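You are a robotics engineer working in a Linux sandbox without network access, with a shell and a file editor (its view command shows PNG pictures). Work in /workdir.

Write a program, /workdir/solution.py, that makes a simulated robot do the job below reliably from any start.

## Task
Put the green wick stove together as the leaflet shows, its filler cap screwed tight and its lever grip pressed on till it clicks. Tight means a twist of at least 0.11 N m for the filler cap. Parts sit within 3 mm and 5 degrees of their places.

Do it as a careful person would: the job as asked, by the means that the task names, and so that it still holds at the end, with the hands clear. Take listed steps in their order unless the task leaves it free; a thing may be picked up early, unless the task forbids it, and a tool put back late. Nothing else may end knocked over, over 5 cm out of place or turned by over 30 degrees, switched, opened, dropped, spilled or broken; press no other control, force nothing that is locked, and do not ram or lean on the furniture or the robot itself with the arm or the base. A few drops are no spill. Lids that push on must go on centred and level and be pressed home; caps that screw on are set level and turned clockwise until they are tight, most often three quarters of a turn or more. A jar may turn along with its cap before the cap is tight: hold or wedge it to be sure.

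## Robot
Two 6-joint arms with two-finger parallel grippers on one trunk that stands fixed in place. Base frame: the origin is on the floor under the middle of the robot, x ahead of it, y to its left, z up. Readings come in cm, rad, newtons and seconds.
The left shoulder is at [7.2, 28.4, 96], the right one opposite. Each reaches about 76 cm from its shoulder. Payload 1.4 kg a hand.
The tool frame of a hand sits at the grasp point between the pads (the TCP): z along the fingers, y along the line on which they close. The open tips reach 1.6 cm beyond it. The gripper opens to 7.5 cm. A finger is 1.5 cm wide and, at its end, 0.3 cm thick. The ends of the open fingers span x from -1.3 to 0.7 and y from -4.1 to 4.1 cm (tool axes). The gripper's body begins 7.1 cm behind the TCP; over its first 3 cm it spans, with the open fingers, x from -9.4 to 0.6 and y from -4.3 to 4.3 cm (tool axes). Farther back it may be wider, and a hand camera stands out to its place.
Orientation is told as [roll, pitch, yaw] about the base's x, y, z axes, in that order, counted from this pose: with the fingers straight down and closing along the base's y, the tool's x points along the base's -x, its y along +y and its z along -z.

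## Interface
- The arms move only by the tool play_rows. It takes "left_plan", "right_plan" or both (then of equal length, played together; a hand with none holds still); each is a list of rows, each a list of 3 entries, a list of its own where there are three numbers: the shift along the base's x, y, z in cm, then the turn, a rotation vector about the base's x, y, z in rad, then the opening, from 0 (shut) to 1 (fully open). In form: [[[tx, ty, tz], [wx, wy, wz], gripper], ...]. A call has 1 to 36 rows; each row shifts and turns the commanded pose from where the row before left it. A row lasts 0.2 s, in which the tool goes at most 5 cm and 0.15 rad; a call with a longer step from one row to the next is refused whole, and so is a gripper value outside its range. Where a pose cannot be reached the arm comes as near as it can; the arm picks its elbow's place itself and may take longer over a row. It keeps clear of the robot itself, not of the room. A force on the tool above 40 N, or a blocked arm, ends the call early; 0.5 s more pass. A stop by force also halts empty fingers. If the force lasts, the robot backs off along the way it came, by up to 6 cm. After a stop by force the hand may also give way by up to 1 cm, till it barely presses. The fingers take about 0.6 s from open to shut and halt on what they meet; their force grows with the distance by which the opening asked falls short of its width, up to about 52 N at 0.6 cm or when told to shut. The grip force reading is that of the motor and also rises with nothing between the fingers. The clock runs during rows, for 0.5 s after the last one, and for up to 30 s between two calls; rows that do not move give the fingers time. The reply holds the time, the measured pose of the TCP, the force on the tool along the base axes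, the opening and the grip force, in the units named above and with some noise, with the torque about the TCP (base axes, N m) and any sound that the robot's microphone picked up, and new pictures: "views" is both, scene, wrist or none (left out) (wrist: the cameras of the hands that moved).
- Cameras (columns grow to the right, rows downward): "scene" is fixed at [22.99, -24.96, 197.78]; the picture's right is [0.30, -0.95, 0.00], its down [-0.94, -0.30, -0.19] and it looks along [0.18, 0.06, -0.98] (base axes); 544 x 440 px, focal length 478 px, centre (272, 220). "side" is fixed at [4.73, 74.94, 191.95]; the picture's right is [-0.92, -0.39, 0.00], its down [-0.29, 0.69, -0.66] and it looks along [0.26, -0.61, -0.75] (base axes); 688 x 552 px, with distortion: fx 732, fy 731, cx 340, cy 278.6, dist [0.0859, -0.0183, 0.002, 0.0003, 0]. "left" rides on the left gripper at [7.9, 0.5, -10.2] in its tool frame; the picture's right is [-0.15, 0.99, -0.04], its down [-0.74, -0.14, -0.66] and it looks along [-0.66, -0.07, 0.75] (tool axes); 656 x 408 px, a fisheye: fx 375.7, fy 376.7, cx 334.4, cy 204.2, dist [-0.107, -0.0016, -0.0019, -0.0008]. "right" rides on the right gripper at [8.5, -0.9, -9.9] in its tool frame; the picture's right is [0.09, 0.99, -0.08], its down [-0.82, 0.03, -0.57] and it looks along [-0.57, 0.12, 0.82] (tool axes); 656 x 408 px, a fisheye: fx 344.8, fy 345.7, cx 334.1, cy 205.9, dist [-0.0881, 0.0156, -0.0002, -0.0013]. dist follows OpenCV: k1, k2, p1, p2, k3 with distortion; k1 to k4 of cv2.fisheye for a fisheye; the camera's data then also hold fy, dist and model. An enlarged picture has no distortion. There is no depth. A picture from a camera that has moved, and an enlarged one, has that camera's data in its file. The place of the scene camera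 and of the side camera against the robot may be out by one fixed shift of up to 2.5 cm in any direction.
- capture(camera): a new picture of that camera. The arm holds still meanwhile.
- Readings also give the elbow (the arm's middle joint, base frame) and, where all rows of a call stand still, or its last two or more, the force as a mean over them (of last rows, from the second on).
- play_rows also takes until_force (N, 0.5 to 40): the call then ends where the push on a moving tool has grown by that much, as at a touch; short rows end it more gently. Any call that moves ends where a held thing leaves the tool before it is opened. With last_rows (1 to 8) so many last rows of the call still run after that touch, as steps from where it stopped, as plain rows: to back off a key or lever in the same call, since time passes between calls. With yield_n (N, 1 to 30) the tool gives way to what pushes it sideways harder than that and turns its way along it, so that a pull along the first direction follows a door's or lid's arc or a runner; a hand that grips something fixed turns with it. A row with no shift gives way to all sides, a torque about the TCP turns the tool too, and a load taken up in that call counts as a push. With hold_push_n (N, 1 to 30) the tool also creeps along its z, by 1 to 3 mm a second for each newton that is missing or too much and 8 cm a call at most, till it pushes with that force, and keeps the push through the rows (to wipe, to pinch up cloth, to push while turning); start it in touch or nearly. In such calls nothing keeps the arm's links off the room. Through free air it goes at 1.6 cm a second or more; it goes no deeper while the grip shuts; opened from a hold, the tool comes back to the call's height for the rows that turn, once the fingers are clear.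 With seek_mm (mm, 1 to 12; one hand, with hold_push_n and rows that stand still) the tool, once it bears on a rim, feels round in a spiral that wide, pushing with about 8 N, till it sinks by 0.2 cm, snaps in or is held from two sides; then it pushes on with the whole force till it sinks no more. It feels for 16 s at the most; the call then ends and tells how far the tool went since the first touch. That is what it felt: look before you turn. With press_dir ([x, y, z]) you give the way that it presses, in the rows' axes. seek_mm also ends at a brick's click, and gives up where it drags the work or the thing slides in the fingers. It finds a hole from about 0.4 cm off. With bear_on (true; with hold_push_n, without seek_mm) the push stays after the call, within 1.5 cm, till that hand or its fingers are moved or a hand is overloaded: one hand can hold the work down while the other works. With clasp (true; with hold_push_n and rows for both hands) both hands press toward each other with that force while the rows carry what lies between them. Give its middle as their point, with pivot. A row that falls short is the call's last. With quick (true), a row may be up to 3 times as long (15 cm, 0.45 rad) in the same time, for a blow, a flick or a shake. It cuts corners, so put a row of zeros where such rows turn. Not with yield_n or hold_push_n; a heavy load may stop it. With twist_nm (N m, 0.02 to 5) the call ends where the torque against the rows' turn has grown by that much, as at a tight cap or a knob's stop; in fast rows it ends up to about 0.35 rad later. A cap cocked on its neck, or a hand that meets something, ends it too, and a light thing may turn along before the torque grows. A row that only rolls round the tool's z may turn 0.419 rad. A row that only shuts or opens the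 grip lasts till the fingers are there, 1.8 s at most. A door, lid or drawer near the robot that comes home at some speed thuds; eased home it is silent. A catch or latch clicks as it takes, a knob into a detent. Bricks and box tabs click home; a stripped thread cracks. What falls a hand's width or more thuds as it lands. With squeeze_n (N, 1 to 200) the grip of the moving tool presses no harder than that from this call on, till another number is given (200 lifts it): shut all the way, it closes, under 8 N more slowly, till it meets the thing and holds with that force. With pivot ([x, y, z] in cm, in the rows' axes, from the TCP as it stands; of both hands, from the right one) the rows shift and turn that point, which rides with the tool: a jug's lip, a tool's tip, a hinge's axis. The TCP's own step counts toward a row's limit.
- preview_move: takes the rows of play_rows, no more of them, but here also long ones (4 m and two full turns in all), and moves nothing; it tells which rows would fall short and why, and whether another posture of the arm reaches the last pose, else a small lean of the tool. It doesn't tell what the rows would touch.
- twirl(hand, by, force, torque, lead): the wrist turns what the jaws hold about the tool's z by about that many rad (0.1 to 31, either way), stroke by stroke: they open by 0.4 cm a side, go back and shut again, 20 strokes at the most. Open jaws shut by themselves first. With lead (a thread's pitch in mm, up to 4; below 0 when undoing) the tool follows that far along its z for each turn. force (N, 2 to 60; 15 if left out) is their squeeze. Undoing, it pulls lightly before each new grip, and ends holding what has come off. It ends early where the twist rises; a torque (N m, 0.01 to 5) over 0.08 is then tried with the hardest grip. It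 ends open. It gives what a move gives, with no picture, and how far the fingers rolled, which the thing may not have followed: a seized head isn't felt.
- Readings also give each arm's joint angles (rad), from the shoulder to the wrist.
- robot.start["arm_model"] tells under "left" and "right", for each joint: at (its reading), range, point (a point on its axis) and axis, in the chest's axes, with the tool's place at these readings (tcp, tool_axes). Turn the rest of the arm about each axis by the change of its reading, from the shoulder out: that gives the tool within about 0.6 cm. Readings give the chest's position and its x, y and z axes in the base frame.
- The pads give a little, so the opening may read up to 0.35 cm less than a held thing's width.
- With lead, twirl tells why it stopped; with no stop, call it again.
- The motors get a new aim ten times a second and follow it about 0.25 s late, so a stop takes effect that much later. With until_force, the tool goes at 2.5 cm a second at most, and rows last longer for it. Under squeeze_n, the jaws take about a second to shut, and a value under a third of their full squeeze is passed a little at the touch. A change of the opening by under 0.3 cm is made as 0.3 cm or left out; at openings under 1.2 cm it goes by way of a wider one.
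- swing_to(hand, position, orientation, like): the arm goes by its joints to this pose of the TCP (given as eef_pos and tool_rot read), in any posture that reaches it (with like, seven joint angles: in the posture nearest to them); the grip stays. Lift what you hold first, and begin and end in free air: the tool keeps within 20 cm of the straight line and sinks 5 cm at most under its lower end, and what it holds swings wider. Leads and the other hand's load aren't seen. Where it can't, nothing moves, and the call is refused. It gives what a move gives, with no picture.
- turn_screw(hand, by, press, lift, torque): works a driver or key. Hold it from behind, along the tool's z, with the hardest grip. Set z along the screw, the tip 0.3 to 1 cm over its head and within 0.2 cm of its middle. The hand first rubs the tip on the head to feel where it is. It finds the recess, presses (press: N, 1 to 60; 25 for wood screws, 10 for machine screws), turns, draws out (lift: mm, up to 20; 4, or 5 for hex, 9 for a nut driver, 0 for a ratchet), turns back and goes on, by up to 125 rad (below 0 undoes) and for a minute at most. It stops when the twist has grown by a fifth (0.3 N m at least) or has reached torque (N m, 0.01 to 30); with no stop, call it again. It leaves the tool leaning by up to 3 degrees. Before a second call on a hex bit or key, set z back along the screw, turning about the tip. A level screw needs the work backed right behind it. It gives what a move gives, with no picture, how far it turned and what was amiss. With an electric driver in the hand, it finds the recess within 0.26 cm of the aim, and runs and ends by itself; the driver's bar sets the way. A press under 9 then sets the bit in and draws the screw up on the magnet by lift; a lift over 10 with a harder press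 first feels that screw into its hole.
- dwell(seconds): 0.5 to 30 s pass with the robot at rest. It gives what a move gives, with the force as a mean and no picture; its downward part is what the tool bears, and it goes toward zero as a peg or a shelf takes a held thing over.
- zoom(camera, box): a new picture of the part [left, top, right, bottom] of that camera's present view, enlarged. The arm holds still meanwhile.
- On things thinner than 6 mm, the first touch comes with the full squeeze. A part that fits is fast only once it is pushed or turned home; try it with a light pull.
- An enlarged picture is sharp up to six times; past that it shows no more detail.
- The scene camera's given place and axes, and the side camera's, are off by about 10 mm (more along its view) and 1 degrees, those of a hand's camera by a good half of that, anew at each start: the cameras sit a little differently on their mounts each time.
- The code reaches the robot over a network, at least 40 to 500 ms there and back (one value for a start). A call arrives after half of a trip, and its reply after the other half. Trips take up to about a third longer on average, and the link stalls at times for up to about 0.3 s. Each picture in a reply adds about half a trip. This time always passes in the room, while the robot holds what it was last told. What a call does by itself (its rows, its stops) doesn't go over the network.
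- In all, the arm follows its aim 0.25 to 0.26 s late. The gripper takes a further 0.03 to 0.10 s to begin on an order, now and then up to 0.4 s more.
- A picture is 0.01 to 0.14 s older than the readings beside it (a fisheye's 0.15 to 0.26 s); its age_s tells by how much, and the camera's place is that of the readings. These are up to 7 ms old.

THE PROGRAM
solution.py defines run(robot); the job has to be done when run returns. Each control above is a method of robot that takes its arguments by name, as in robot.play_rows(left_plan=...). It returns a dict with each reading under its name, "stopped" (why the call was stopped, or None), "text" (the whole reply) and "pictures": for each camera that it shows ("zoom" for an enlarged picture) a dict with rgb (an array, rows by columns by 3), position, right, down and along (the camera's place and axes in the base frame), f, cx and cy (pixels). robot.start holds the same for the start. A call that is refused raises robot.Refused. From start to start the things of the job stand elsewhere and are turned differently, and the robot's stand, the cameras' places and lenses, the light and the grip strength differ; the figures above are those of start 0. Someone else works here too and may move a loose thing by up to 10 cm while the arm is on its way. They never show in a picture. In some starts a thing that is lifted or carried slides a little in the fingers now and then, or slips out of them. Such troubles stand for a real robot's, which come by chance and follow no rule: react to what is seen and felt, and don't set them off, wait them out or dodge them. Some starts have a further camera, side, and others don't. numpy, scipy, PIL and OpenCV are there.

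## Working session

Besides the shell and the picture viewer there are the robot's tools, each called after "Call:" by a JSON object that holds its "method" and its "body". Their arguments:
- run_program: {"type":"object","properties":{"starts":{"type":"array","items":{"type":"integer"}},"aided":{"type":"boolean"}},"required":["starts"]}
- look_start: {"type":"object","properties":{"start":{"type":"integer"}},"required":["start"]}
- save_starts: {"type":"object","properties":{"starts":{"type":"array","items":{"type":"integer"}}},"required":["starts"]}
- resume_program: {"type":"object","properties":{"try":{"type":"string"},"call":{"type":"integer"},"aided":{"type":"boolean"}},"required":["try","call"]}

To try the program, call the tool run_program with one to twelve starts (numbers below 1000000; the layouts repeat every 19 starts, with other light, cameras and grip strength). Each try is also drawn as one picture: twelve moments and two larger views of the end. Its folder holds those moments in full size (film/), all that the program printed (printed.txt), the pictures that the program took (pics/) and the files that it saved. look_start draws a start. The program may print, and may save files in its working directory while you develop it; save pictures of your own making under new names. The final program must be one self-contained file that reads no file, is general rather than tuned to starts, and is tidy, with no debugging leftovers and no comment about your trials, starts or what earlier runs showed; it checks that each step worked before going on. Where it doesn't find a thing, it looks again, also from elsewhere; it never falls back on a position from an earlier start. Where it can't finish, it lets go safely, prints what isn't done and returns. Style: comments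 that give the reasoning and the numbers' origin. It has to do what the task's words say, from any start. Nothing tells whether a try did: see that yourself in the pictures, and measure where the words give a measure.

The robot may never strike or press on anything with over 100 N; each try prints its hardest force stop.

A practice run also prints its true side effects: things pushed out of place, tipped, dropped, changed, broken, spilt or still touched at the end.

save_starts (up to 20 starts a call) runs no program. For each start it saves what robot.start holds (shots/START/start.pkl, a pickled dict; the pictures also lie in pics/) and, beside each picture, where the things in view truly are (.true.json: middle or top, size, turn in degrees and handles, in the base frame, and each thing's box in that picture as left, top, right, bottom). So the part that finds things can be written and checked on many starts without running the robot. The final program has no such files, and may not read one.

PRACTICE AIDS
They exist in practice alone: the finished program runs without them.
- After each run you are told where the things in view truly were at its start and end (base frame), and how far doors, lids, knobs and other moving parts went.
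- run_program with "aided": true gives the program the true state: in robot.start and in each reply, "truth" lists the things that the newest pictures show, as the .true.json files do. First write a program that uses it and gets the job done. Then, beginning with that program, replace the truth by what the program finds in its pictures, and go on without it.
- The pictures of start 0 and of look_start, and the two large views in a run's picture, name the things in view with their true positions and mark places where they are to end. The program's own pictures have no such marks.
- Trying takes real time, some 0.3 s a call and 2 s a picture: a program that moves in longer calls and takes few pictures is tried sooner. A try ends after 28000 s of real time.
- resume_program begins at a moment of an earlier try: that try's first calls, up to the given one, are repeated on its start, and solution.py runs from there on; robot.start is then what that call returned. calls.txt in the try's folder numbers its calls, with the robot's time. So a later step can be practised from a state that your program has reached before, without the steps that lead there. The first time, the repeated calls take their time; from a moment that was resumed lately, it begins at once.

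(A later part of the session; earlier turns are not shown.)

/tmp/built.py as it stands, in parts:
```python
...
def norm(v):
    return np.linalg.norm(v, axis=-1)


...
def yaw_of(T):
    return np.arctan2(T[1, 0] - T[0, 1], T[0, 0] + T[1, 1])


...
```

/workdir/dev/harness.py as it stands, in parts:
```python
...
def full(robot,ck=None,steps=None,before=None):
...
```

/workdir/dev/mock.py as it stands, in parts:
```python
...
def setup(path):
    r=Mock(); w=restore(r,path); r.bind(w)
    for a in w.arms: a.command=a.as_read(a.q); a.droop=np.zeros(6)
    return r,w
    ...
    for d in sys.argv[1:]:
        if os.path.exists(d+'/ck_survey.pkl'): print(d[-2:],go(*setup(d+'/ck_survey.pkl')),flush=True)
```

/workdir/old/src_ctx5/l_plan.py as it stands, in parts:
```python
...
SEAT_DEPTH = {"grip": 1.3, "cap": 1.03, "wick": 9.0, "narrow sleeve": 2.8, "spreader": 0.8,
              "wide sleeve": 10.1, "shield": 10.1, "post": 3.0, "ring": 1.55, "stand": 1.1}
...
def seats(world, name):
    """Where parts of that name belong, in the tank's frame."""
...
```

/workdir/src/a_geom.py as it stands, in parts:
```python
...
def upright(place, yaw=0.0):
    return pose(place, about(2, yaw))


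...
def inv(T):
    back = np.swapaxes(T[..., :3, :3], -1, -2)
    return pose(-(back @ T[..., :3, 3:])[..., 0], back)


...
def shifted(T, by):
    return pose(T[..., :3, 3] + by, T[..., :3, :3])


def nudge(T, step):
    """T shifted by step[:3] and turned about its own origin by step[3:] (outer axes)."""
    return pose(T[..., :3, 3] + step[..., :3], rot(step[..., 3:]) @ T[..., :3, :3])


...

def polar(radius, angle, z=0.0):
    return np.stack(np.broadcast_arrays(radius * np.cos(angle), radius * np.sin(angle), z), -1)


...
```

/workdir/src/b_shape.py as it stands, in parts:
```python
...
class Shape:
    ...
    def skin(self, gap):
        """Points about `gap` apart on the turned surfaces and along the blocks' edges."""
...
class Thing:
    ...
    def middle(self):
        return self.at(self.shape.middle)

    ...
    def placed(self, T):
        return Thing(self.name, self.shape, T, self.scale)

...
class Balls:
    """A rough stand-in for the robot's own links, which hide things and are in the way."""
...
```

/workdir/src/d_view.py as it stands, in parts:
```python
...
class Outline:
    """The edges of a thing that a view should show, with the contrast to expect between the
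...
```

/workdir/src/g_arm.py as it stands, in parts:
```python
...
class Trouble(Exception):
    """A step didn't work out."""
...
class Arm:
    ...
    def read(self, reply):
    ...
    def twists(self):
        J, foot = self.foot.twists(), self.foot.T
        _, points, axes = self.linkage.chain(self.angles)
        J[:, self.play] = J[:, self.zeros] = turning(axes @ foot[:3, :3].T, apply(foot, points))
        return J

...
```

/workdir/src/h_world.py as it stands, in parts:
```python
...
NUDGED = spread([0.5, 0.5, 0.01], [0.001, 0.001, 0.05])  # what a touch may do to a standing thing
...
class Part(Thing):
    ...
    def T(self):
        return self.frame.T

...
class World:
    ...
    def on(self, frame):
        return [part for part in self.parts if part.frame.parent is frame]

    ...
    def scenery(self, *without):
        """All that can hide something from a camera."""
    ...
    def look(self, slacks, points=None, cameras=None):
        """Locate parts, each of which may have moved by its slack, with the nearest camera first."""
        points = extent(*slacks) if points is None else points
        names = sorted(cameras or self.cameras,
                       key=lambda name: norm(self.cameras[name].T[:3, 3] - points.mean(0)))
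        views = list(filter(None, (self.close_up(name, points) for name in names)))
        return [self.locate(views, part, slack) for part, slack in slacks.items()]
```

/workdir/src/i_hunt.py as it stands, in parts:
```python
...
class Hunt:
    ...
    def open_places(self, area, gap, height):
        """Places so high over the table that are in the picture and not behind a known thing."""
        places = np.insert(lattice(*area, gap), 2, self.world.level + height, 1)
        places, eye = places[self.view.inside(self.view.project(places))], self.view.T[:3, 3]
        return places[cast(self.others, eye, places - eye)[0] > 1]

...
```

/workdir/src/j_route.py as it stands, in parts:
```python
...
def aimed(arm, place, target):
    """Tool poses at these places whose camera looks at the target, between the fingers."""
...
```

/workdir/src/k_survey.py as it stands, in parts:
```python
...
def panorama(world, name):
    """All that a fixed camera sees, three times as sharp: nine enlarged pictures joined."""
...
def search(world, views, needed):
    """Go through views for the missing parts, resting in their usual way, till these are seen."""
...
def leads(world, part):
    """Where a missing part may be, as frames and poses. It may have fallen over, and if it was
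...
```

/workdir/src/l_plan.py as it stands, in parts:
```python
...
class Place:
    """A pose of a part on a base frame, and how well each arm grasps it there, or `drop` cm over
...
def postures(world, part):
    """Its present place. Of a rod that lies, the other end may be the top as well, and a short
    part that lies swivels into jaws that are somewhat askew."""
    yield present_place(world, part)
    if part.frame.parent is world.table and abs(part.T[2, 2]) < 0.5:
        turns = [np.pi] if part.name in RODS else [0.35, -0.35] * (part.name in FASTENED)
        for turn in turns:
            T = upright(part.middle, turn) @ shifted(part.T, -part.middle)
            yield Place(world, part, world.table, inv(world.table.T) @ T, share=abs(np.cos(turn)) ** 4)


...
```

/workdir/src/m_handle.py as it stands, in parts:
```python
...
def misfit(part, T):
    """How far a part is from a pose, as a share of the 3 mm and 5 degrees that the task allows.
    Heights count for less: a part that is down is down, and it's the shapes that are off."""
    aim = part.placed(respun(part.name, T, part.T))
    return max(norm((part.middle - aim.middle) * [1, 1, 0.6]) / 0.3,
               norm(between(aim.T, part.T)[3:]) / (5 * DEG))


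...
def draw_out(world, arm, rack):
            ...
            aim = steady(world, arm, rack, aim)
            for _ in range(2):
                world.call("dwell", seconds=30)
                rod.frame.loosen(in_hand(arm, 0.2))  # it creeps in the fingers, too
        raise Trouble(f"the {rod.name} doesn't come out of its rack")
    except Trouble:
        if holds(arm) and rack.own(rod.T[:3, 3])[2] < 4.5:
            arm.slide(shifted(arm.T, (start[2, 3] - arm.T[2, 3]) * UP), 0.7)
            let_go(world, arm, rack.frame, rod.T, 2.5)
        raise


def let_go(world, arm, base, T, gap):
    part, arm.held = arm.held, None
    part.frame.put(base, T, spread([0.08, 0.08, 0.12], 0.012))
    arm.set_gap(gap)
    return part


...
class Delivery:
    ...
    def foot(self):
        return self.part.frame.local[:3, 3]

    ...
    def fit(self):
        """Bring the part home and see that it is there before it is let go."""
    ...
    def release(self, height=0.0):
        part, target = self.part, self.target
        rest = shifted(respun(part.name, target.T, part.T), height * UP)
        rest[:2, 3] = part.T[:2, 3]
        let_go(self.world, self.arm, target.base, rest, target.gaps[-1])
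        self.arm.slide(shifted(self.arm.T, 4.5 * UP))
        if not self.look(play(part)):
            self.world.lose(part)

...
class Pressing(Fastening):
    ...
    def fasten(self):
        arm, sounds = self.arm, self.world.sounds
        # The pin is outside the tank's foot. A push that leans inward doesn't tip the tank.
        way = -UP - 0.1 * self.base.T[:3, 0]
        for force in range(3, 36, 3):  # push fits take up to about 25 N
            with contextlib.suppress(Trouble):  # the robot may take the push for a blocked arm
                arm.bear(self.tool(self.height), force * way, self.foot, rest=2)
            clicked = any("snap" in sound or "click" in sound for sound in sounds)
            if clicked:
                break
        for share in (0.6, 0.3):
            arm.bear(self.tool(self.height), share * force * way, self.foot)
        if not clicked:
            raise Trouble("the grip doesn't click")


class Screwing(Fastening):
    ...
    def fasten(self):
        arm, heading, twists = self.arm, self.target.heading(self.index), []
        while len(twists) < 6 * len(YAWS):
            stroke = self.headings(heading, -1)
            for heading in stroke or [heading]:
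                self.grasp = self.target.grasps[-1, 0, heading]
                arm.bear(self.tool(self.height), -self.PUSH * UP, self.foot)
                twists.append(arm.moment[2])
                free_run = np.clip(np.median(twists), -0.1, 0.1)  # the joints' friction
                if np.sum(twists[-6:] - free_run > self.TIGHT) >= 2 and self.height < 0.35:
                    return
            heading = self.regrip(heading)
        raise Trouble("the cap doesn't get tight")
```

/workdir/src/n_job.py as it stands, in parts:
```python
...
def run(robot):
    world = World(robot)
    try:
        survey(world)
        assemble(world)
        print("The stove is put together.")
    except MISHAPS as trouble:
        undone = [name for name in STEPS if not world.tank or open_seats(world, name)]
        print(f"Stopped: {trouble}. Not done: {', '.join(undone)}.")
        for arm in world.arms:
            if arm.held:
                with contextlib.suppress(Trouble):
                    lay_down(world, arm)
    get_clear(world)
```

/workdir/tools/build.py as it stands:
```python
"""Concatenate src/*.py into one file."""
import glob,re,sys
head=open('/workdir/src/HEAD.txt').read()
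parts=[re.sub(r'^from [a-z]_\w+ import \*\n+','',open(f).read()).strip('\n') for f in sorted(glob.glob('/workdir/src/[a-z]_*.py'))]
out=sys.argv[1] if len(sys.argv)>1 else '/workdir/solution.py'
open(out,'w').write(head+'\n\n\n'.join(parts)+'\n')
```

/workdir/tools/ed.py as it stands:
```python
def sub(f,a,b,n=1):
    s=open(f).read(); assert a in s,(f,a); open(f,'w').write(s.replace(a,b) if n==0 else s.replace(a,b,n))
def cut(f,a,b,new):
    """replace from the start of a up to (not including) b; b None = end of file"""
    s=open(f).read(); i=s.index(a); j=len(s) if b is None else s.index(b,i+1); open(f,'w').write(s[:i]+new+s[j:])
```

```bash
cd /workdir; cat src/b_shape.py src/c_belief.py src/d_view.py src/e_kin.py
```

```text
from a_geom import *

# ---------------------------------------------------------------------------
# Shapes: turned profiles and convex blocks, with their edges as a camera sees them
# ---------------------------------------------------------------------------

# Typical colours of upward faces. They only tell which way an edge's contrast should go.
WOOD, OAK, GREEN, PALE_GREEN = (205, 195, 150), (215, 160, 98), (54, 112, 72), (80, 140, 100)
IRON, BLACK, STEEL, TIN = (92, 87, 76), (36, 36, 33), (190, 186, 180), (165, 153, 112)
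BRASS, RED, COTTON, PAPER = (165, 122, 15), (215, 55, 40), (255, 250, 225), (240, 235, 215)


def shade(colour, upward):
    """The room is lit from above, so walls and undersides look darker than tops."""
    return np.multiply.outer(0.62 + 0.38 * np.asarray(upward), colour)


def tone(rgb):
    """Logarithmic brightness: differences in it don't depend on exposure or colour cast."""
    return np.log(np.asarray(rgb, np.float32) + np.float32(25))


def lathe(profile, colour, at=(0, 0), colours=None, blind=()):
    """A body turned about a vertical axis through `at`. The (radius, height) profile runs
    outward along the bottom and up the outside. `colours` overrides single bands of it, and
    the corners listed in `blind` give no usable edge."""
    return dict(profile=np.array(profile, float), colour=colour, at=np.array(at[:2], float),
                colours=colours or {}, blind=blind)


def block(corners, colour, edges=True):
    """A convex body."""
    corners = np.array(corners, float)
    hull = ConvexHull(corners)
    planes = hull.equations[np.unique(hull.equations.round(4), axis=0, return_index=True)[1]]
    lines = []
    for i, neighbours in enumerate(hull.neighbors if edges else []):
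        for j in neighbours[neighbours > i]:
            a, b = hull.equations[i, :3], hull.equations[j, :3]
            if a @ b < 0.9995:
                ends = np.intersect1d(hull.simplices[i], hull.simplices[j])
                lines.append((corners[ends[0]], corners[ends[1]], unit(a + b)))
    return dict(corners=corners, planes=planes, lines=lines, colour=colour)


def box(xs, ys, zs, colour, edges=True):
    return block(list(itertools.product(xs, ys, zs)), colour, edges)


class Shape:
    def __init__(self, *bodies):
        self.bodies = bodies
        self.blocks = [b for b in bodies if "planes" in b]
        self.lines = [line for b in self.blocks for line in b["lines"]]
        bands, tints, rings, extent = [], [], [], [b["corners"] for b in self.blocks]
        for body in (b for b in bodies if "profile" in b):
            profile, at = body["profile"], body["at"]
            normals = unit(np.diff(profile, axis=0)[:, ::-1] * [1, -1])
            for i, normal in enumerate(normals):
                bands.append(np.r_[at, profile[i], profile[i + 1]])
                tint = shade(body["colours"].get(i, body["colour"]), normal[1])
                tints.append(tint * (0.55 if normal[0] < -0.5 else 1))
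            for i, corner in enumerate(profile):
                if corner[0] > 0 and i not in body["blind"]:
                    rings.append(np.r_[at, corner, unit(normals[max(i - 1, 0):i + 1].sum(0))])
                extent.append(circle(corner[0], 8, corner[1]) + [*at, 0])
        self.bands = np.array(bands).reshape(-1, 6)
        self.tints = np.array(tints).reshape(-1, 3)
        self.rings = np.array(rings).reshape(-1, 6)
        self.extent = np.concatenate(extent)
        self.middle = (self.extent.min(0) + self.extent.max(0)) / 2
        self.radius = norm(self.extent - self.middle).max()

    def edges(self, eye, gap):
        """Points about `gap` apart on all creases and outlines: place, tangent, way out."""
        found = []
        for x, y, r, z, out_r, out_z in self.rings:
            count = int(np.clip(2 * np.pi * r / gap, 14, 90))
            angle = np.arange(count) * 2 * np.pi / count
            found.append((polar(r, angle, z) + [x, y, 0], polar(1, angle + np.pi / 2),
                          polar(out_r, angle, out_z)))
        lines = list(self.lines)
        for x, y, r0, z0, r1, z1 in self.bands[self.bands[:, 5] > self.bands[:, 3] + 0.1]:
            out_r, out_z = unit([z1 - z0, r0 - r1])
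            away = np.hypot(eye[0] - x, eye[1] - y) + 1e-9
            cosine = (r0 * out_r + (z0 - eye[2]) * out_z) / (out_r * away)
            for side in (-1, 1) if abs(cosine) < 1 else ():
                angle = np.arctan2(eye[1] - y, eye[0] - x) + side * np.arccos(cosine)
                c, s = np.cos(angle), np.sin(angle)
                lines.append(np.array([[x + r0 * c, y + r0 * s, z0], [x + r1 * c, y + r1 * s, z1],
                                       [out_r * c, out_r * s, out_z]]))
        for a, b, out in lines:
            count = int(np.clip(norm(b - a) / gap, 2, 40))
            part = (np.arange(count)[:, None] + 0.5) / count
            found.append((a + part * (b - a), unit(b - a) + 0 * part, out + 0 * part))
        return [np.concatenate(column) for column in zip(*found)]

    def cast(self, eye, rays):
        """For each ray from the eye: the multiple of it at which it hits, and the colour there."""
        depth, tint = np.full(len(rays), np.inf), np.zeros((len(rays), 3))
        near = np.flatnonzero(norm(np.cross(unit(rays), self.middle - eye)) < self.radius * 1.09)
        if not len(near):
            return depth, tint
        rays = rays[near]
        hits, tints = [], []
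        with np.errstate(all="ignore"):
            if len(self.bands):
                x, y, r0, z0, r1, z1 = self.bands.T
                dx, dy, dz = (rays[:, i, None] + 1e-7 for i in range(3))
                # With u running from 0 to 1 across a band, the ray is at t0 + u * t1.
                t0, t1 = (z0 - eye[2]) / dz, (z1 - z0) / dz
                px, py = eye[0] - x + t0 * dx, eye[1] - y + t0 * dy
                a = t1 * t1 * (dx * dx + dy * dy) - (r1 - r0) ** 2
                b = t1 * (px * dx + py * dy) - r0 * (r1 - r0)
                root = np.sqrt(b * b - a * (px * px + py * py - r0 * r0))
                best = np.full(a.shape, np.inf)
                for u in ((-b - root) / a, (-b + root) / a):
                    t = t0 + u * t1
                    best = np.where((u >= 0) & (u <= 1) & (t > 0) & (t < best), t, best)
                hits.append(best.min(1))
                tints.append(self.tints[best.argmin(1)])
            for body in self.blocks:
                normals = body["planes"][:, :3]
                slope = rays @ normals.T
                t = -(normals @ eye + body["planes"][:, 3]) / slope
                entry = np.where(slope < 0, t, -np.inf)
                first, last = entry.max(1), np.where(slope >= 0, t, np.inf).min(1)
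                hits.append(np.where((first < last) & (first > 0), first, np.inf))
                tints.append(shade(body["colour"], normals[entry.argmax(1), 2]))
        winner = np.argmin(hits, 0), np.arange(len(near))
        depth[near], tint[near] = np.array(hits)[winner], np.array(tints)[winner]
        return depth, tint

    def distance(self, points):
        """How far points are from the surface (below zero only inside a block)."""
        x, y, r0, z0, r1, z1 = self.bands.T
        r = np.hypot(points[:, 0, None] - x, points[:, 1, None] - y) - r0
        z, dr, dz = points[:, 2, None] - z0, r1 - r0, z1 - z0
        u = np.clip((r * dr + z * dz) / (dr * dr + dz * dz), 0, 1)
        nearest = np.sqrt(np.min((r - u * dr) ** 2 + (z - u * dz) ** 2, 1, initial=np.inf))
        for planes in (body["planes"] for body in self.blocks):
            nearest = np.minimum(nearest, np.max(points @ planes[:, :3].T + planes[:, 3], 1))
        return nearest

    def skin(self, gap):
        """Points about `gap` apart on the turned surfaces and along the blocks' edges."""
        def spaced(a, b):
            return np.linspace(a, b, int(norm(np.subtract(b, a)) / gap) + 2)

        circles = {(x, y, *place) for x, y, r0, z0, r1, z1 in self.bands
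                   for place in spaced((r0, z0), (r1, z1))}
        return np.concatenate([circle(r, int(2 * np.pi * r / gap) + 3, z) + [x, y, 0]
                               for x, y, r, z in sorted(circles)]
                              + [spaced(a, b) for a, b, _ in self.lines])


class Thing:
    """A shape at a pose and a scale."""

    def __init__(self, name, shape, T, scale=1.0):
        self.name, self.shape, self.T, self.scale = name, shape, T, scale

    def at(self, points):
        return apply(self.T, np.asarray(points, float) * self.scale)

    def own(self, points):
        return apply(inv(self.T), points) / self.scale

    @property
    def middle(self):
        return self.at(self.shape.middle)

    @property
    def radius(self):
        return self.shape.radius * self.scale

    @property
    def bore(self):
        """The radius of the opening in a ring or sleeve."""
        return norm(self.shape.extent[0, :2]) * self.scale

    def placed(self, T):
        return Thing(self.name, self.shape, T, self.scale)

    def nudged(self, step):
        """Shifted by step[:3], turned by step[3:6] and scaled up by step[6]."""
        return Thing(self.name, self.shape, nudge(self.T, step[:6]), self.scale + step[6])

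    def cast(self, eye, rays):
        return self.shape.cast(self.own(eye), rays @ self.T[:3, :3] / self.scale)

    def distance(self, points):
        return self.shape.distance(self.own(points)) * self.scale

    def bounds(self):
        corners, bulge = self.at(self.shape.extent), 0.08 * self.radius
        return corners.min(0) - bulge, corners.max(0) + bulge


class Balls:
    """A rough stand-in for the robot's own links, which hide things and are in the way."""

    def __init__(self, centres, radii):
        self.centres, self.radii = centres, radii

    def cast(self, eye, rays):
        along = unit(rays) @ (self.centres - eye).T
        inside = self.radii ** 2 + along ** 2 - norm(self.centres - eye) ** 2
        entry = along - np.sqrt(np.abs(inside))
        depth = np.where((inside > 0) & (entry > 0), entry, np.inf).min(1) / norm(rays)
        return depth, np.tile(np.array(IRON, float), (len(rays), 1))

    def distance(self, points):
        return np.min(cdist(points, self.centres) - self.radii, 1)

    def bounds(self):
        return self.centres.min(0) - self.radii.max(), self.centres.max(0) + self.radii.max()


def cast(things, eye, rays):
    """The nearest hit among several things; a ray that misses them all sees the table."""
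    depth, tint = np.full(len(rays), np.inf), np.tile(np.array(WOOD, float), (len(rays), 1))
    for thing in things:
        hit, colour = thing.cast(eye, rays)
        nearer = hit < depth
        depth[nearer], tint[nearer] = hit[nearer], colour[nearer]
    return depth, tint


def clearance(things, centres, radii, enough):
    """The free space round each set of balls (the last axis but one), up to `enough`."""
    flat = centres.reshape(-1, 3)
    radii = np.broadcast_to(radii, centres.shape[:-1]).ravel()
    free = np.full(len(flat), float(enough))
    for thing in things:
        low, high = thing.bounds()
        near = np.arange(len(flat))
        for axis in (1, 0, 2):
            beyond = np.maximum(low[axis] - flat[near, axis], flat[near, axis] - high[axis])
            near = near[beyond - radii[near] < enough]
        free[near] = np.minimum(free[near], thing.distance(flat[near]) - radii[near])
    return free.reshape(centres.shape[:-1]).min(-1)
from b_shape import *

# ---------------------------------------------------------------------------
# What is known, and how well: one Kalman filter over all poses and calibrations
# ---------------------------------------------------------------------------


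class Belief:
    """A Gaussian over unknowns that come in slots of six numbers."""

    SLOTS = 42  # 24 things, 2 fixed cameras, 4 for each arm, the table, the scale and spares

    def __init__(self):
        self.x = np.zeros(6 * self.SLOTS)
        self.P = np.zeros((len(self.x), len(self.x)))
        self.used = 0

    def take(self, doubt):
        slot = slice(self.used, self.used + 6)
        self.used += 6
        self.P[slot, slot] = doubt
        return slot

    def fade(self, slot, keep, doubt):
        """Keep that share of what is known of a slot, and fill up with fresh doubt."""
        self.x[slot] *= keep
        self.P[slot] *= keep
        self.P[:, slot] *= keep
        self.P[slot, slot] += (1 - keep ** 2) * doubt


def spread(cm, rad, centre=(0, 0, 0)):
    """The covariance of a pose that may be shifted by `cm` and turned by `rad` (one number, or
    one for each axis) about a centre that is given from its origin."""
    lever = np.eye(6)
    lever[:3, 3:] = np.cross(centre, np.eye(3)).T
    root = lever * np.r_[np.broadcast_to(cm, 3), np.broadcast_to(rad, 3)]
    return root @ root.T


def turning(axes, centre):
    """Twists (motion of the world's origin, rotation) of turns about axes through a centre."""
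    return np.concatenate([np.cross(centre, axes), axes], -1).T


class Frame:
    """A pose on a parent frame: a first guess, nudged by one slot of the belief."""

    def __init__(self, belief, parent, guess, doubt):
        self.belief, self.parent, self.guess = belief, parent, guess
        self.slot = belief.take(doubt)

    @property
    def local(self):
        return nudge(self.guess, self.belief.x[self.slot])

    @property
    def T(self):
        return self.local if self.parent is None else self.parent.T @ self.local

    def twists(self):
        """How the pose moves with each number of the belief."""
        if self.parent is None:
            J, outer = np.zeros((6, len(self.belief.x))), np.eye(4)
        else:
            J, outer = self.parent.twists(), self.parent.T
        J[:3, self.slot][:, :3] = outer[:3, :3]
        J[:, self.slot][:, 3:] = turning(outer[:3, :3].T, (outer @ self.local)[:3, 3])
        return J

    def put(self, parent, T, doubt):
        """Start afresh from the pose T in the room, as a child of another frame."""
        self.parent, self.guess = parent, inv(parent.T) @ T
        self.belief.fade(self.slot, 0, doubt)

    def loosen(self, doubt):
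        self.guess = self.local
        self.belief.x[self.slot] = 0
        self.belief.P[self.slot, self.slot] += doubt
from c_belief import *

# ---------------------------------------------------------------------------
# Pictures, and fitting shapes to the edges in them
# ---------------------------------------------------------------------------

# A step of a fit has nine numbers: shift, turn, scale, and a swelling of the thing's lower and of
# its upper end, which stands for blur, shading and errors of the shape.
STEP = 9


class View:
    """An enlarged picture (they have no distortion) with its camera's pose T."""

    def __init__(self, name, picture, T):
        self.name, self.rgb, self.T = name, picture["rgb"], T
        self.f = picture["f"]
        # The camera's data count from the picture's corner, OpenCV from the first pixel's middle.
        self.centre = np.array([picture["cx"], picture["cy"]]) - 0.5
        self.size = np.array(self.rgb.shape[1::-1])
        self.blurred = {}

    def project(self, points):
        local = (points - self.T[:3, 3]) @ self.T[:3, :3]
        return self.f * local[..., :2] / np.maximum(local[..., 2:], 1e-3) + self.centre

    def rays(self, pixels):
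        flat = (np.asarray(pixels, float) - self.centre) / self.f
        return np.concatenate([flat, np.ones(flat.shape[:-1] + (1,))], -1) @ self.T[:3, :3].T

    def detail(self, place):
        """Pixels to the cm at that place."""
        return self.f / norm(place - self.T[:3, 3])

    def inside(self, pixels, margin=3):
        return np.all((pixels > margin) & (pixels < self.size - 1 - margin), -1)

    def colours(self, pixels, blur):
        level = round(2 * np.log2(blur))
        if level not in self.blurred:
            self.blurred[level] = cv2.GaussianBlur(np.float32(self.rgb), (0, 0), 2 ** (level / 2))
        return cv2.remap(self.blurred[level], np.float32(pixels), None, cv2.INTER_LINEAR,
                         borderMode=cv2.BORDER_REPLICATE)


class Outline:
    """The edges of a thing that a view should show, with the contrast to expect between the
    places `width` pixels to either side of each."""

    def __init__(self, view, thing, others, width=1.0, most=600):
        self.view, self.thing, self.width = view, thing, width
        eye, axes, scene = view.T[:3, 3], thing.T[:3, :3], [thing, *others]
        edges = thing.shape.edges(thing.own(eye), 6 / view.detail(thing.middle))
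        own, along, out = edges
        use = np.flatnonzero(view.inside(view.project(thing.at(own))))
        self.share = len(use) / len(own)
        own, along, out = (column[thinned(use, 2 * most)] for column in edges)
        points = thing.at(own)
        seen = cast(scene, eye, points + 0.015 * out @ axes.T - eye)[0] > 1
        self.share *= seen.sum() / max(len(seen), 1)
        own, along, out, points = own[seen], along[seen], out[seen], points[seen]
        pixels = view.project(points)
        across = unit(view.project(points + 0.01 * along @ axes.T) - pixels)[:, ::-1] * [1, -1]
        sides = np.concatenate([pixels - width * across, pixels + width * across])
        before, after = np.split(tone(cast(scene, eye, view.rays(sides))[1]), 2)
        use = thinned(np.flatnonzero(norm(after - before) > 0.08), most)
        self.own, self.out, self.across = own[use], out[use], across[use]
        self.contrast = (after - before)[use]

    def __len__(self):
        return len(self.own)

    def slopes(self):
        """Pixels by which each point moves across its edge with each number of a step."""
        thing = self.thing
        points, out = thing.at(self.own)[:, None], self.out[:, None] @ thing.T[:3, :3].T
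        lever, high = points - thing.T[:3, 3], self.own[:, 2:, None] / (2 * thing.shape.middle[2])
        motions = np.concatenate([np.eye(3) + 0 * lever, np.cross(np.eye(3), lever),
                                  lever / thing.scale, out * (1 - high), out * high], 1)
        flow = (self.view.project(points + 1e-4 * motions) - self.view.project(points)) / 1e-4
        return np.einsum("nki,ni->nk", flow, self.across)

    def strength(self, before, after, rows=slice(None)):
        """From 0 to 1: how well the colours on two sides of a place suit each edge."""
        step, expected = tone(after) - tone(before), self.contrast[rows]
        size = np.sqrt(np.einsum("...i,...i", step, step)) + 1e-6
        agreement = np.einsum("nki,ni->nk", step, np.float32(unit(expected))) / size
        # A weak expected contrast may be reversed by shadows and reflections; a strong one not.
        floor = np.clip(1.0 - norm(expected) / 0.9, 0.0, 0.6)
        return size / (size + 0.15) * np.clip(2 * agreement, floor[:, None], 1)

    def search(self, reach):
        """The best edge within `reach` pixels of each point: its offset and its strength."""
        pixels = self.view.project(self.thing.at(self.own))
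        stride = max(0.5, reach / 12)
        offsets = np.arange(-14, 15) * stride
        colours = self.view.colours(pixels[:, None] + offsets[:, None] * self.across[:, None],
                                    0.7 if reach < 10 else 1.4)
        slope = norm(colours[:, 2:] - colours[:, :-2])
        strength = self.strength(colours[:, :-4], colours[:, 4:])
        left, middle, right = slope[:, :-2], slope[:, 1:-1], slope[:, 2:]
        offsets = offsets[2:-2]
        strength *= (middle >= left) & (middle > right) & (np.abs(offsets) <= reach)
        best = np.arange(len(pixels)), np.argmax(strength * np.exp(-(offsets / reach) ** 2), 1)
        fraction = (right - left)[best] / (2 * (2 * middle - left - right)[best] + 1e-6)
        return offsets[best[1]] + np.clip(fraction, -0.5, 0.5) * stride, strength[best]

    def scores(self, poses, most):
        """The mean strength of so many of the edges, for each of many trial poses."""
        rows = thinned(np.arange(len(self)), most)
        pixels = self.view.project(apply(poses, self.own[rows] * self.thing.scale)).swapaxes(0, 1)
        aside = self.across[rows, None] * self.width
        before, after = (self.view.colours(pixels + k * aside, self.width / 2) for k in (-1, 1))
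        return np.mean(self.strength(before, after, rows) * self.view.inside(pixels, 0), 0)


def thinned(items, most):
    return items[np.linspace(0, len(items) - 1, min(len(items), most)).astype(int)]


def rough_steps(view, thing, others, doubt):
    """First guesses for a fit: try poses scattered as the doubt allows, then ever closer round
    the best of them. The wider the doubt, the more guesses there are to ask for."""
    variances, axes = np.linalg.eigh(doubt)
    root, random = axes * np.sqrt(np.maximum(variances, 0)), np.random.default_rng(0)
    pixels = np.sqrt(np.mean(norm(Outline(view, thing, others, most=100).slopes() @ root) ** 2))
    for _ in range(int(np.clip(pixels / 6, pixels > 2, 5))):
        best = np.zeros((12, STEP))
        for size in 1.3 / 2.5 ** np.arange(5):
            outline = Outline(view, thing.nudged(root @ best[0]), others,
                              np.clip(size * pixels / 7, 1.5, 10), most=120)
            if size * pixels < 2 or len(outline) < 8:
                break
            trials = np.r_[best, np.repeat(best, 100, 0) + random.normal(0, size, (1200, STEP))]
            scores = outline.scores(nudge(thing.T, (trials @ root.T)[:, :6]), 120)
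            best = trials[np.argsort(0.001 * norm(trials) ** 2 - scores)[:12]]
        yield root @ best[0]


class Fit:
    """A thing drawn onto the edges of one view, from a first step and within a prior doubt.
    The picture's own cost of a step s is s @ information @ s - 2 * pull @ s."""

    def __init__(self, view, thing, others, doubt, step, reaches):
        self.support = self.count = 0
        # Edges are found to half a pixel; shapes are true to about 0.15 mm.
        variance = 0.5 ** 2 + (0.015 * view.detail(thing.middle)) ** 2
        for turn, reach in enumerate(reaches):
            if turn in (0, len(reaches) - 2):
                outline = Outline(view, thing.nudged(step), others)
                if len(outline) < 10:
                    return
            offsets, strength = outline.search(reach)
            J = outline.slopes()
            offsets = offsets + J[:, :7] @ step[:7]
            for _ in range(4):
                weight = strength * (strength > 0.25)
                weight = weight / (1 + ((offsets - J @ step) / (0.4 * reach)) ** 2) ** 2
                # Neighbouring points err alike: all of them count as 25 at the most.
                weight *= min(0.5, 25 / (weight.sum() + 1e-9)) / variance
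                self.information, self.pull = (J.T * weight) @ J, (J.T * weight) @ offsets
                step = self.best_step(doubt)
            outline.thing = thing.nudged(step)
        self.step, self.thing, self.outline = step, outline.thing, outline
        self.count, self.support = len(outline), np.mean(outline.search(2.0)[1] > 0.33)

    def best_step(self, doubt):
        return doubt @ np.linalg.solve(self.information @ doubt + np.eye(STEP), self.pull)

    def surprise(self, doubt):
        """Twice the negative log likelihood of the picture under a doubt, less a constant."""
        return (np.linalg.slogdet(self.information @ doubt + np.eye(STEP))[1]
                - self.pull @ self.best_step(doubt))


def lengthwise(view, thing, others, doubt, fit):
    """Only its ends tell that a rod has slid along itself, and they are too short to draw a fit
    from afar: try shifts, far beyond what the doubt makes likely."""
    axis = np.r_[thing.T[:3, 2], np.zeros(STEP - 3)]

    def evidence(fit):
        ends = np.abs(fit.outline.slopes() @ axis) > 0.3 * view.detail(thing.middle)
        return np.sum(fit.outline.search(2.0)[1][ends] - 0.4)

    reach, stride = min(10 * np.sqrt(axis @ doubt @ axis), 1.6), 8 / view.detail(thing.middle)
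    if fit.support < 0.55 or reach < stride or evidence(fit) > 0.5:
        return fit
    fits = [Fit(view, thing, others, doubt, fit.step + shift * axis, (5, 2))
            for shift in np.arange(-reach, reach, stride)]
    best = max((found for found in fits if found.support >= fit.support), key=evidence, default=fit)
    return best if evidence(best) > max(evidence(fit) + 2, 1) else fit
from d_view import *

# ---------------------------------------------------------------------------
# The arm's geometry
# ---------------------------------------------------------------------------

FINGERS_DOWN = np.diag([-1.0, 1.0, -1.0])


def hand_axes(yaw, tilt):
    """Jaws closing level; the fingers are raised by `tilt` from straight down toward `yaw`."""
    return about(2, yaw) @ about(1, -np.asarray(tilt)) @ FINGERS_DOWN


class Linkage:
    """Joints: turntable, shoulder, elbow, wrist pitch, wrist yaw, roll. Both arms are counted
    like the right one (the left one's readings are mirrored), with a straight wrist yaw at 0."""

    def __init__(self, start, side):
        model = start["arm_model"][side]
        used = [0, 1, 3, 4, 5, 6]  # the model's third joint is a dummy
        at, limits, point, axis = (np.array(model[key], float)[used]
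                                   for key in ("at", "range", "point", "axis"))
        wrist = point[4] + axis[4] * (axis[4] @ (point[5] - point[4]))
        chest = pose(start["chest position"], np.transpose(start["chest axes"]))
        self.foot = chest @ pose([*point[0, :2], point[1, 2]])
        self.shoulder = norm((point[1] - point[0])[:2])
        upper, fore = point[2] - point[1], point[3] - point[2]
        self.lengths = np.array([norm(upper), norm(fore), norm(wrist - point[3])])
        self.crook = at[2] - np.arccos(unit(upper) @ unit(fore))
        self.tool = np.array(model["tool_axes"]) @ (model["tcp"] - wrist)
        self.limits = limits - np.array([0, 0, 0, 0, np.pi / 2, 0])[:, None]
        self.limits[2, 0] = self.crook + 0.2  # a nearly straight arm can't correct its reach

    def chain(self, q):
        """The tool's pose, and a point on and the direction of each joint's axis."""
        table = about(2, q[..., 0])
        out, across = table[..., 0], table[..., 1]
        leans = np.cumsum(q[..., 1:4], -1) - [0, self.crook, 0]
        points = [0 * out, self.shoulder * out]
        for i, length in enumerate(self.lengths):
            lean = leans[..., i, None]
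            points.append(points[-1] + length * (np.sin(lean) * out + np.cos(lean) * UP))
        wrist = table @ about(1, leans[..., 2])
        R = wrist @ about(0, q[..., 4]) @ about(2, q[..., 5])
        axes = [table[..., 2], across, across, across, wrist[..., 0], R[..., 2]]
        return (pose(points[-1] + R @ self.tool, R), np.stack(points + points[-1:], -2),
                np.stack(axes, -2))

    def forward(self, q):
        return self.chain(q)[0]

    def inverse(self, T):
        """The elbow-up joint angles for tool poses; a straight elbow where they are too far."""
        R = T[..., :3, :3]
        wrist = T[..., :3, 3] - R @ self.tool
        q0 = np.arctan2(wrist[..., 1], wrist[..., 0])
        R = about(2, -q0) @ R
        lean = np.arctan2(R[..., 0, 2], R[..., 2, 2]) % (2 * np.pi)
        upper, fore, last = self.lengths
        out = norm(wrist[..., :2]) - self.shoulder - last * np.sin(lean)
        high = wrist[..., 2] - last * np.cos(lean)
        cosine = (out ** 2 + high ** 2 - upper ** 2 - fore ** 2) / (2 * upper * fore)
        bend = np.arccos(np.clip(cosine, -1, 1))
        q1 = np.arctan2(out, high) - np.arctan2(fore * np.sin(bend), upper + fore * np.cos(bend))
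        q2 = bend + self.crook
        return np.stack([q0, q1, q2, lean - q1 - q2, -np.arcsin(np.clip(R[..., 1, 2], -1, 1)),
                         np.arctan2(R[..., 1, 0], R[..., 1, 1])], -1)

    def leeway(self, q):
        """Radians left to the nearest joint limit."""
        return np.minimum(q - self.limits[:, 0], self.limits[:, 1] - q).min(-1)

    def torques(self, q, force, point):
        """What the joints give (N m) to exert a force at a point of the tool."""
        T, points, axes = self.chain(q)
        return np.sum(axes * np.cross(apply(T, [point]) - points, force), -1) / 100

    def sag(self, q):
        """How far the links hang below their motors. The masses (kg) are rough; the give per
        N m and the slack were fitted to hand-camera fixes on the tank."""
        T, points, axes = self.chain(q)
        ends = np.concatenate([points[..., 1:, :], apply(T, [[-4.4, 0, -4.6]])], -2)
        mass = np.array([0, 1.5, 1.0, 0.47, 0.4, 0.6])[:, None]
        beyond = np.triu(np.ones((6, 6)))
        lever = beyond @ (mass * (points + ends) / 2) - beyond @ mass * points
        torque = np.sum(axes * np.cross(lever, -0.0981 * UP), -1)
        return DEG * (torque * [0, 0.04, 0, 0.4, 0.2, 0]
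                      + np.tanh(torque / 0.05) * [0, 0, 0, 0.06, 0.11, 0])
```

```bash
cd /workdir; python tools/build.py tmp/sol.py; awk 'length>100 {print FILENAME": "FNR": "$0}' src/*.py; python - <<'E'
import ast,collections,re
s=open('/workdir/tmp/sol.py').read(); t=ast.parse(s)
use=collections.Counter()
for n in ast.walk(t):
    if isinstance(n,ast.Name) and isinstance(n.ctx,ast.Load): use[n.id]+=1
    if isinstance(n,ast.Attribute) and isinstance(n.ctx,ast.Load): use[n.attr]+=1
for n in ast.walk(t):
    if isinstance(n,(ast.FunctionDef,ast.ClassDef)) and not use[n.name] and not n.name.startswith('__'): print('unused def',n.name)
    if isinstance(n,ast.Name) and isinstance(n.ctx,ast.Store) and not use[n.id] and n.id!='_': print('unused name',n.id,n.lineno)
    if isinstance(n,ast.Attribute) and isinstance(n.ctx,ast.Store) and not use[n.attr]: print('unused attr',n.attr,n.lineno)
    if isinstance(n,ast.FunctionDef):
        loads={m.id for m in ast.walk(n) if isinstance(m,ast.Name) and isinstance(m.ctx,ast.Load)}
        for a in [a.arg for a in n.args.args]+[m.id for m in ast.walk(n) if isinstance(m,ast.Name) and isinstance(m.ctx,ast.Store)]:
            if a not in loads and a not in('_','self'): print('unused local',n.name,a)
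E
cd dev; cat > x7.py <<'E'
from mock import *
seen={}
for d in sorted(glob.glob('../runs/03[34]_*'))+sorted(glob.glob('../runs/029_*')):
    k=int(d.split('start')[1])%19
    if k not in seen and os.path.exists(d+'/ck_survey.pkl'): seen[k]=d
print(len(seen)); data={}; gaps=[]
for k,d in sorted(seen.items()):
    r,w=setup(d+'/ck_survey.pkl'); ps=[p for p in w.on(w.table)]
    for p in ps:
        sh=min(norm(p.middle[:2]-[7.2,s*28.4]) for s in(1,-1))
        sk=p.at(p.shape.skin(1.))[:,:2]
        g=min(cdist(sk,o.at(o.shape.skin(1.))[:,:2]).min() for o in ps if o is not p)
        data.setdefault(p.name,[]).append([*p.middle[:2],sh,g,yaw_of(p.T)/DEG])
for n,v in data.items(): v=np.array(v); print('%-14s'%n,len(v),'min',v.min(0).round(1),'med',np.median(v,0).round(1),'max',v.max(0).round(1))
pickle.dump((seen,data),open('../tmp/layouts.pkl','wb'))
im=np.full((500,900,3),255,np.uint8)
for i,(n,v) in enumerate(data.items()):
    for x,y,*_ in v: cv2.putText(im,n[:2] if n[:2]!='sh' else n[:3],(int(450-y*5.5),int(600-x*5.5)),0,.42,[int(c) for c in np.random.default_rng(i).integers(0,200,3)],1,cv2.LINE_AA)
cv2.imwrite('../tmp/m.png',im)
E
python x7.py
```

```text
src/g_arm.py: 29:     balls = [(-4.4, 0, z, 3.2) for z in (-11, -14, -17)] + [(9.6, 0, -12, 2.2), (8.4, 0, -10.5, 1.6)]
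src/g_arm.py: 32:     balls += [(x, y, -7.7, 1.6) for x in np.linspace(-8, -0.8, 4) for y in np.linspace(-half, half, 4)]
src/g_arm.py: 60:         self.shoulder = Balls(self.linkage.foot[None, :3, 3], np.array([5.5]))  # its hand stops there
src/h_world.py: 175:         thing, others, doubt = part.placed(part.T), self.scenery(part), self.doubt(view, part, slack)
src/h_world.py: 233:         """Locate parts, each of which may have moved by its slack, with the nearest camera first."""
src/i_hunt.py: 93:             places = self.open_places(area[0] + size * (np.array(tile) + [[0], [1]]), 0.55, middle[2])
src/j_route.py: 131:     poses = nudge(aimed(arm, places, target), random.normal(0, [0, 0, 0, 0.2, 0.2, 0.35], (count, 6)))
src/k_survey.py: 134:     """The seats and the holes in racks that are free for a part: their bases, and poses on these."""
src/k_survey.py: 135:     places = [(world.tank, seat) for seat in seats(part.name, part.scale) if part.name in SEAT_DEPTH]
src/k_survey.py: 205:     search(world, (panorama(world, name) for name in ("scene", "side") if name in world.fixed), needed)
src/k_survey.py: 223:         if any(fit and fit.support < 0.55 for fit in fits) and world.look({part: NUDGED}) == [False]:
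src/l_plan.py: 52:         usable, widths = np.r_[usable, np.zeros_like(usable[:1])], [*widths, part.frame.parent.width]
src/l_plan.py: 156:             yield Place(world, part, world.table, inv(world.table.T) @ T, share=abs(np.cos(turn)) ** 4)
src/l_plan.py: 249:     return max((move for move in moves if move.value > 0), key=lambda move: move.value, default=None)
src/m_handle.py: 120:     near = [part for part in world.on(world.table) if norm(part.middle - T[:3, 3]) < part.radius + 25]
unused def swing
unused local let_go world
19
tank           19 min [ 41.  -26.4  36.7   2.2 -18.4] med [ 48.2 -11.3  42.5   3.9  89.6] max [ 60.4  12.7  56.9  10.1 168.2]
ring           19 min [ 40.9 -64.8  35.3   1.9  27. ] med [56.1  8.5 52.1  4.5 91.8] max [ 67.2  21.7  64.2   9.1 108. ]
stand          19 min [ 41.4 -69.7  37.8   1.7  -8. ] med [ 51.5 -57.1  55.8   4.7  25.9] max [71.9 41.3 69.1 12.6 83.7]
shield         19 min [ 22.5 -51.4  24.1   1.8  -7.4] med [ 50.3 -37.9  46.1   4.2  -1.8] max [71.2 -9.3 64.4 12.4  5.3]
wide sleeve    19 min [ 27.1 -52.1  20.7   2.   -2.7] med [ 44.7 -36.6  37.8   4.   -0. ] max [66.7 -0.7 60.3  9.1  0.6]
leaflet        19 min [ 65.1  -5.4  59.8   2.3 -22.7] med [80.6  6.7 75.8  7.5  2. ] max [97.4 41.3 91.2 18.1 22.1]
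narrow sleeve  19 min [ 28.   11.8  21.5   1.7 -10.6] med [42.  30.2 36.2  6.6 -2.6] max [66.4 60.9 60.2 10.9 10.8]
long rack      19 min [ 26.3 -61.2  22.3   1.7  61.7] med [33.  -4.  34.2  4.6 92.3] max [ 42.2  21.7  42.4   7.9 105.4]
short rack     19 min [ 24.4 -67.4  23.3   1.8  64.5] med [ 31.1 -46.9  36.3   4.   91.3] max [ 49.6  33.3  47.7   9.  125.7]
spreader       19 min [ 22.6 -52.5  15.5   1.7  -1.1] med [32.8 18.3 28.2  3.4  0. ] max [62.2 53.5 56.9 10.8  2.6]
grip           19 min [  21.3  -52.1   15.5    2.  -177.7] med [ 33.  -14.3  27.7   4.1  -4.5] max [ 74.1  35.3  69.7   7.  166.9]
cap            19 min [ 21.9 -29.2  15.3   2.1  -1.8] med [30.1  3.8 26.2  5.3  0. ] max [45.  35.9 42.  11.1  0.4]
```

View /workdir/tmp/m.png

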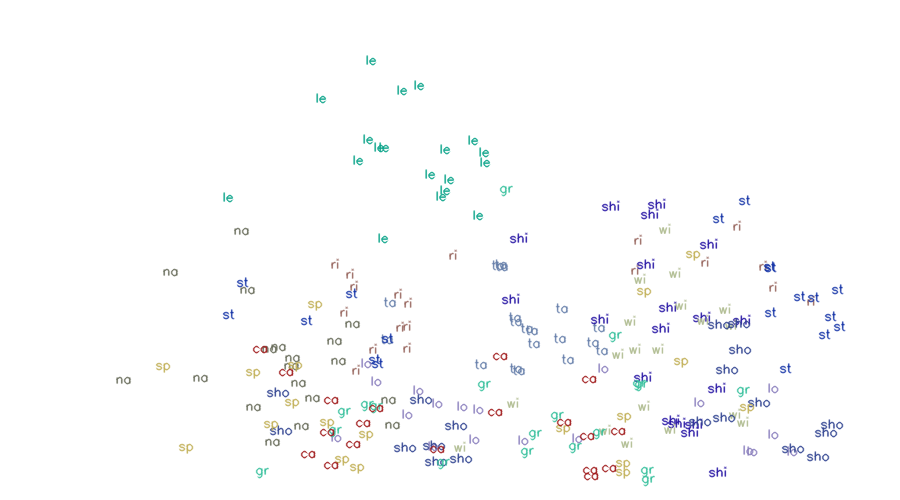

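```bash
cd /workdir; python - <<'E'
import sys; sys.path.insert(0,'tools')
from ed import *
cut('src/a_geom.py','def swing','def polar','')
sub('src/g_arm.py','''    balls = [(-4.4, 0, z, 3.2) for z in (-11, -14, -17)] + [(9.6, 0, -12, 2.2), (8.4, 0, -10.5, 1.6)]
    balls += [(x, 0, -12.2, 1.2) for x in (0, 2, 4, 6)]
    half = max(3.2, gap / 2 + 1.6)
    balls += [(x, y, -7.7, 1.6) for x in np.linspace(-8, -0.8, 4) for y in np.linspace(-half, half, 4)]
''','''    balls = [(-4.4, 0, z, 3.2) for z in (-11, -14, -17)] + [(9.6, 0, -12, 2.2)]
    balls += [(8.4, 0, -10.5, 1.6)] + [(x, 0, -12.2, 1.2) for x in (0, 2, 4, 6)]
    across = max(3.2, gap / 2 + 1.6) * np.linspace(-1, 1, 4)
    balls += [(x, y, -7.7, 1.6) for x in np.linspace(-8, -0.8, 4) for y in across]
''')
sub('src/g_arm.py','''        self.shoulder = Balls(self.linkage.foot[None, :3, 3], np.array([5.5]))  # its hand stops there
''','''        # The robot halts a hand that comes this near to its own shoulder.
        self.shoulder = Balls(self.linkage.foot[None, :3, 3], np.array([5.5]))
''')
sub('src/h_world.py','''        thing, others, doubt = part.placed(part.T), self.scenery(part), self.doubt(view, part, slack)
        outline = Outline(view, thing, others, most=150)
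''','''        thing, others = part.placed(part.T), self.scenery(part)
        outline, doubt = Outline(view, thing, others, most=150), self.doubt(view, part, slack)
''')
sub('src/h_world.py','moved by its slack, with the nearest camera first.','moved by its slack; the nearest camera leads.')
sub('src/i_hunt.py','''            places = self.open_places(area[0] + size * (np.array(tile) + [[0], [1]]), 0.55, middle[2])
''','''            corners = area[0] + size * (np.array(tile) + [[0], [1]])
            places = self.open_places(corners, 0.55, middle[2])
''')
sub('src/j_route.py','''    poses = nudge(aimed(arm, places, target), random.normal(0, [0, 0, 0, 0.2, 0.2, 0.35], (count, 6)))
    poses = np.r_[[arm.T], poses[places[:, 0] > 10]]  # what is behind the robot isn't known
''','''    turns = random.normal(0, [0, 0, 0, 0.2, 0.2, 0.35], (count, 6))
    poses = nudge(aimed(arm, places, target), turns)
    poses = np.r_[[arm.T], poses[places[:, 0] > 10]]  # what is behind the robot isn't known
''')
sub('src/k_survey.py','''    """The seats and the holes in racks that are free for a part: their bases, and poses on these."""
    places = [(world.tank, seat) for seat in seats(part.name, part.scale) if part.name in SEAT_DEPTH]
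''','''    """The seats and racks' holes that are free for a part: their bases, and poses on these."""
    own = seats(part.name, part.scale) if part.name in SEAT_DEPTH else []
    places = [(world.tank, seat) for seat in own]
''')
sub('src/k_survey.py','''    search(world, (panorama(world, name) for name in ("scene", "side") if name in world.fixed), needed)
''','''    views = (panorama(world, name) for name in ("scene", "side") if name in world.fixed)
    search(world, views, needed)
''')
sub('src/k_survey.py','''        if any(fit and fit.support < 0.55 for fit in fits) and world.look({part: NUDGED}) == [False]:
''','''        is_doubtful = any(fit and fit.support < 0.55 for fit in fits)
        if is_doubtful and world.look({part: NUDGED})[0] is False:
''')
sub('src/l_plan.py','''        usable, widths = np.r_[usable, np.zeros_like(usable[:1])], [*widths, part.frame.parent.width]
''','''        widths = [*widths, part.frame.parent.width]
        usable = np.r_[usable, np.zeros_like(usable[:1])]
''')
sub('src/l_plan.py','''            T = upright(part.middle, turn) @ shifted(part.T, -part.middle)
            yield Place(world, part, world.table, inv(world.table.T) @ T, share=abs(np.cos(turn)) ** 4)
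''','''            local = inv(world.table.T) @ upright(part.middle, turn) @ shifted(part.T, -part.middle)
            yield Place(world, part, world.table, local, share=np.cos(turn) ** 4)
''')
sub('src/l_plan.py','''    return max((move for move in moves if move.value > 0), key=lambda move: move.value, default=None)
''','''    possible = [move for move in moves if move.value > 0]
    return max(possible, key=lambda move: move.value, default=None)
''')
sub('src/m_handle.py','''    near = [part for part in world.on(world.table) if norm(part.middle - T[:3, 3]) < part.radius + 25]
''','''    near = [part for part in world.on(world.table)
            if norm(part.middle - T[:3, 3]) < part.radius + 25]
''')
sub('src/m_handle.py','let_go(world, arm','let_go(arm',0)
sub('src/m_handle.py','let_go(self.world, ','let_go(',0)
sub('src/m_handle.py','''                free_run = np.clip(np.median(twists), -0.1, 0.1)  # the joints' friction
                if np.sum(twists[-6:] - free_run > self.TIGHT) >= 2 and self.height < 0.35:
                    return
''','''                latest = twists[-6:] - np.clip(np.median(twists), -0.1, 0.1)  # less the friction
                if np.sum(latest > self.TIGHT) >= 2 and self.height < 0.35:
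                    print(f"The cap is tight at {latest.max():.2f} N m.")
                    return
''')
sub('src/m_handle.py','''        if not clicked:
            raise Trouble("the grip doesn't click")
''','''        if not clicked:
            raise Trouble("the grip doesn't click")
        print(f"The grip has clicked at {force} N.")
''')
sub('src/n_job.py','''        print("The stove is put together.")
''','''        worst = max(misfit(part, world.tank.T @ part.seat) for part in world.on(world.tank.frame))
        print(f"The stove is put together, with no part off by over {worst:.0%} of the limits.")
''')
E
python tools/build.py; awk 'length>100' solution.py; wc -l solution.py; python -c "import solution"; cd dev; python mock.py ../runs/034_start78 ../runs/034_start84
```

```text
2620 solution.py
The grip has clicked at 3 N.
The cap is tight at 0.40 N m.
78 31s 2360rows gri:r>/0.32 spr:l>/0.70
The grip has clicked at 3 N.
The cap is tight at 0.40 N m.
84 29s 2122rows gri:r>/0.45 shi:r/0.58 sta:r/0.39
```

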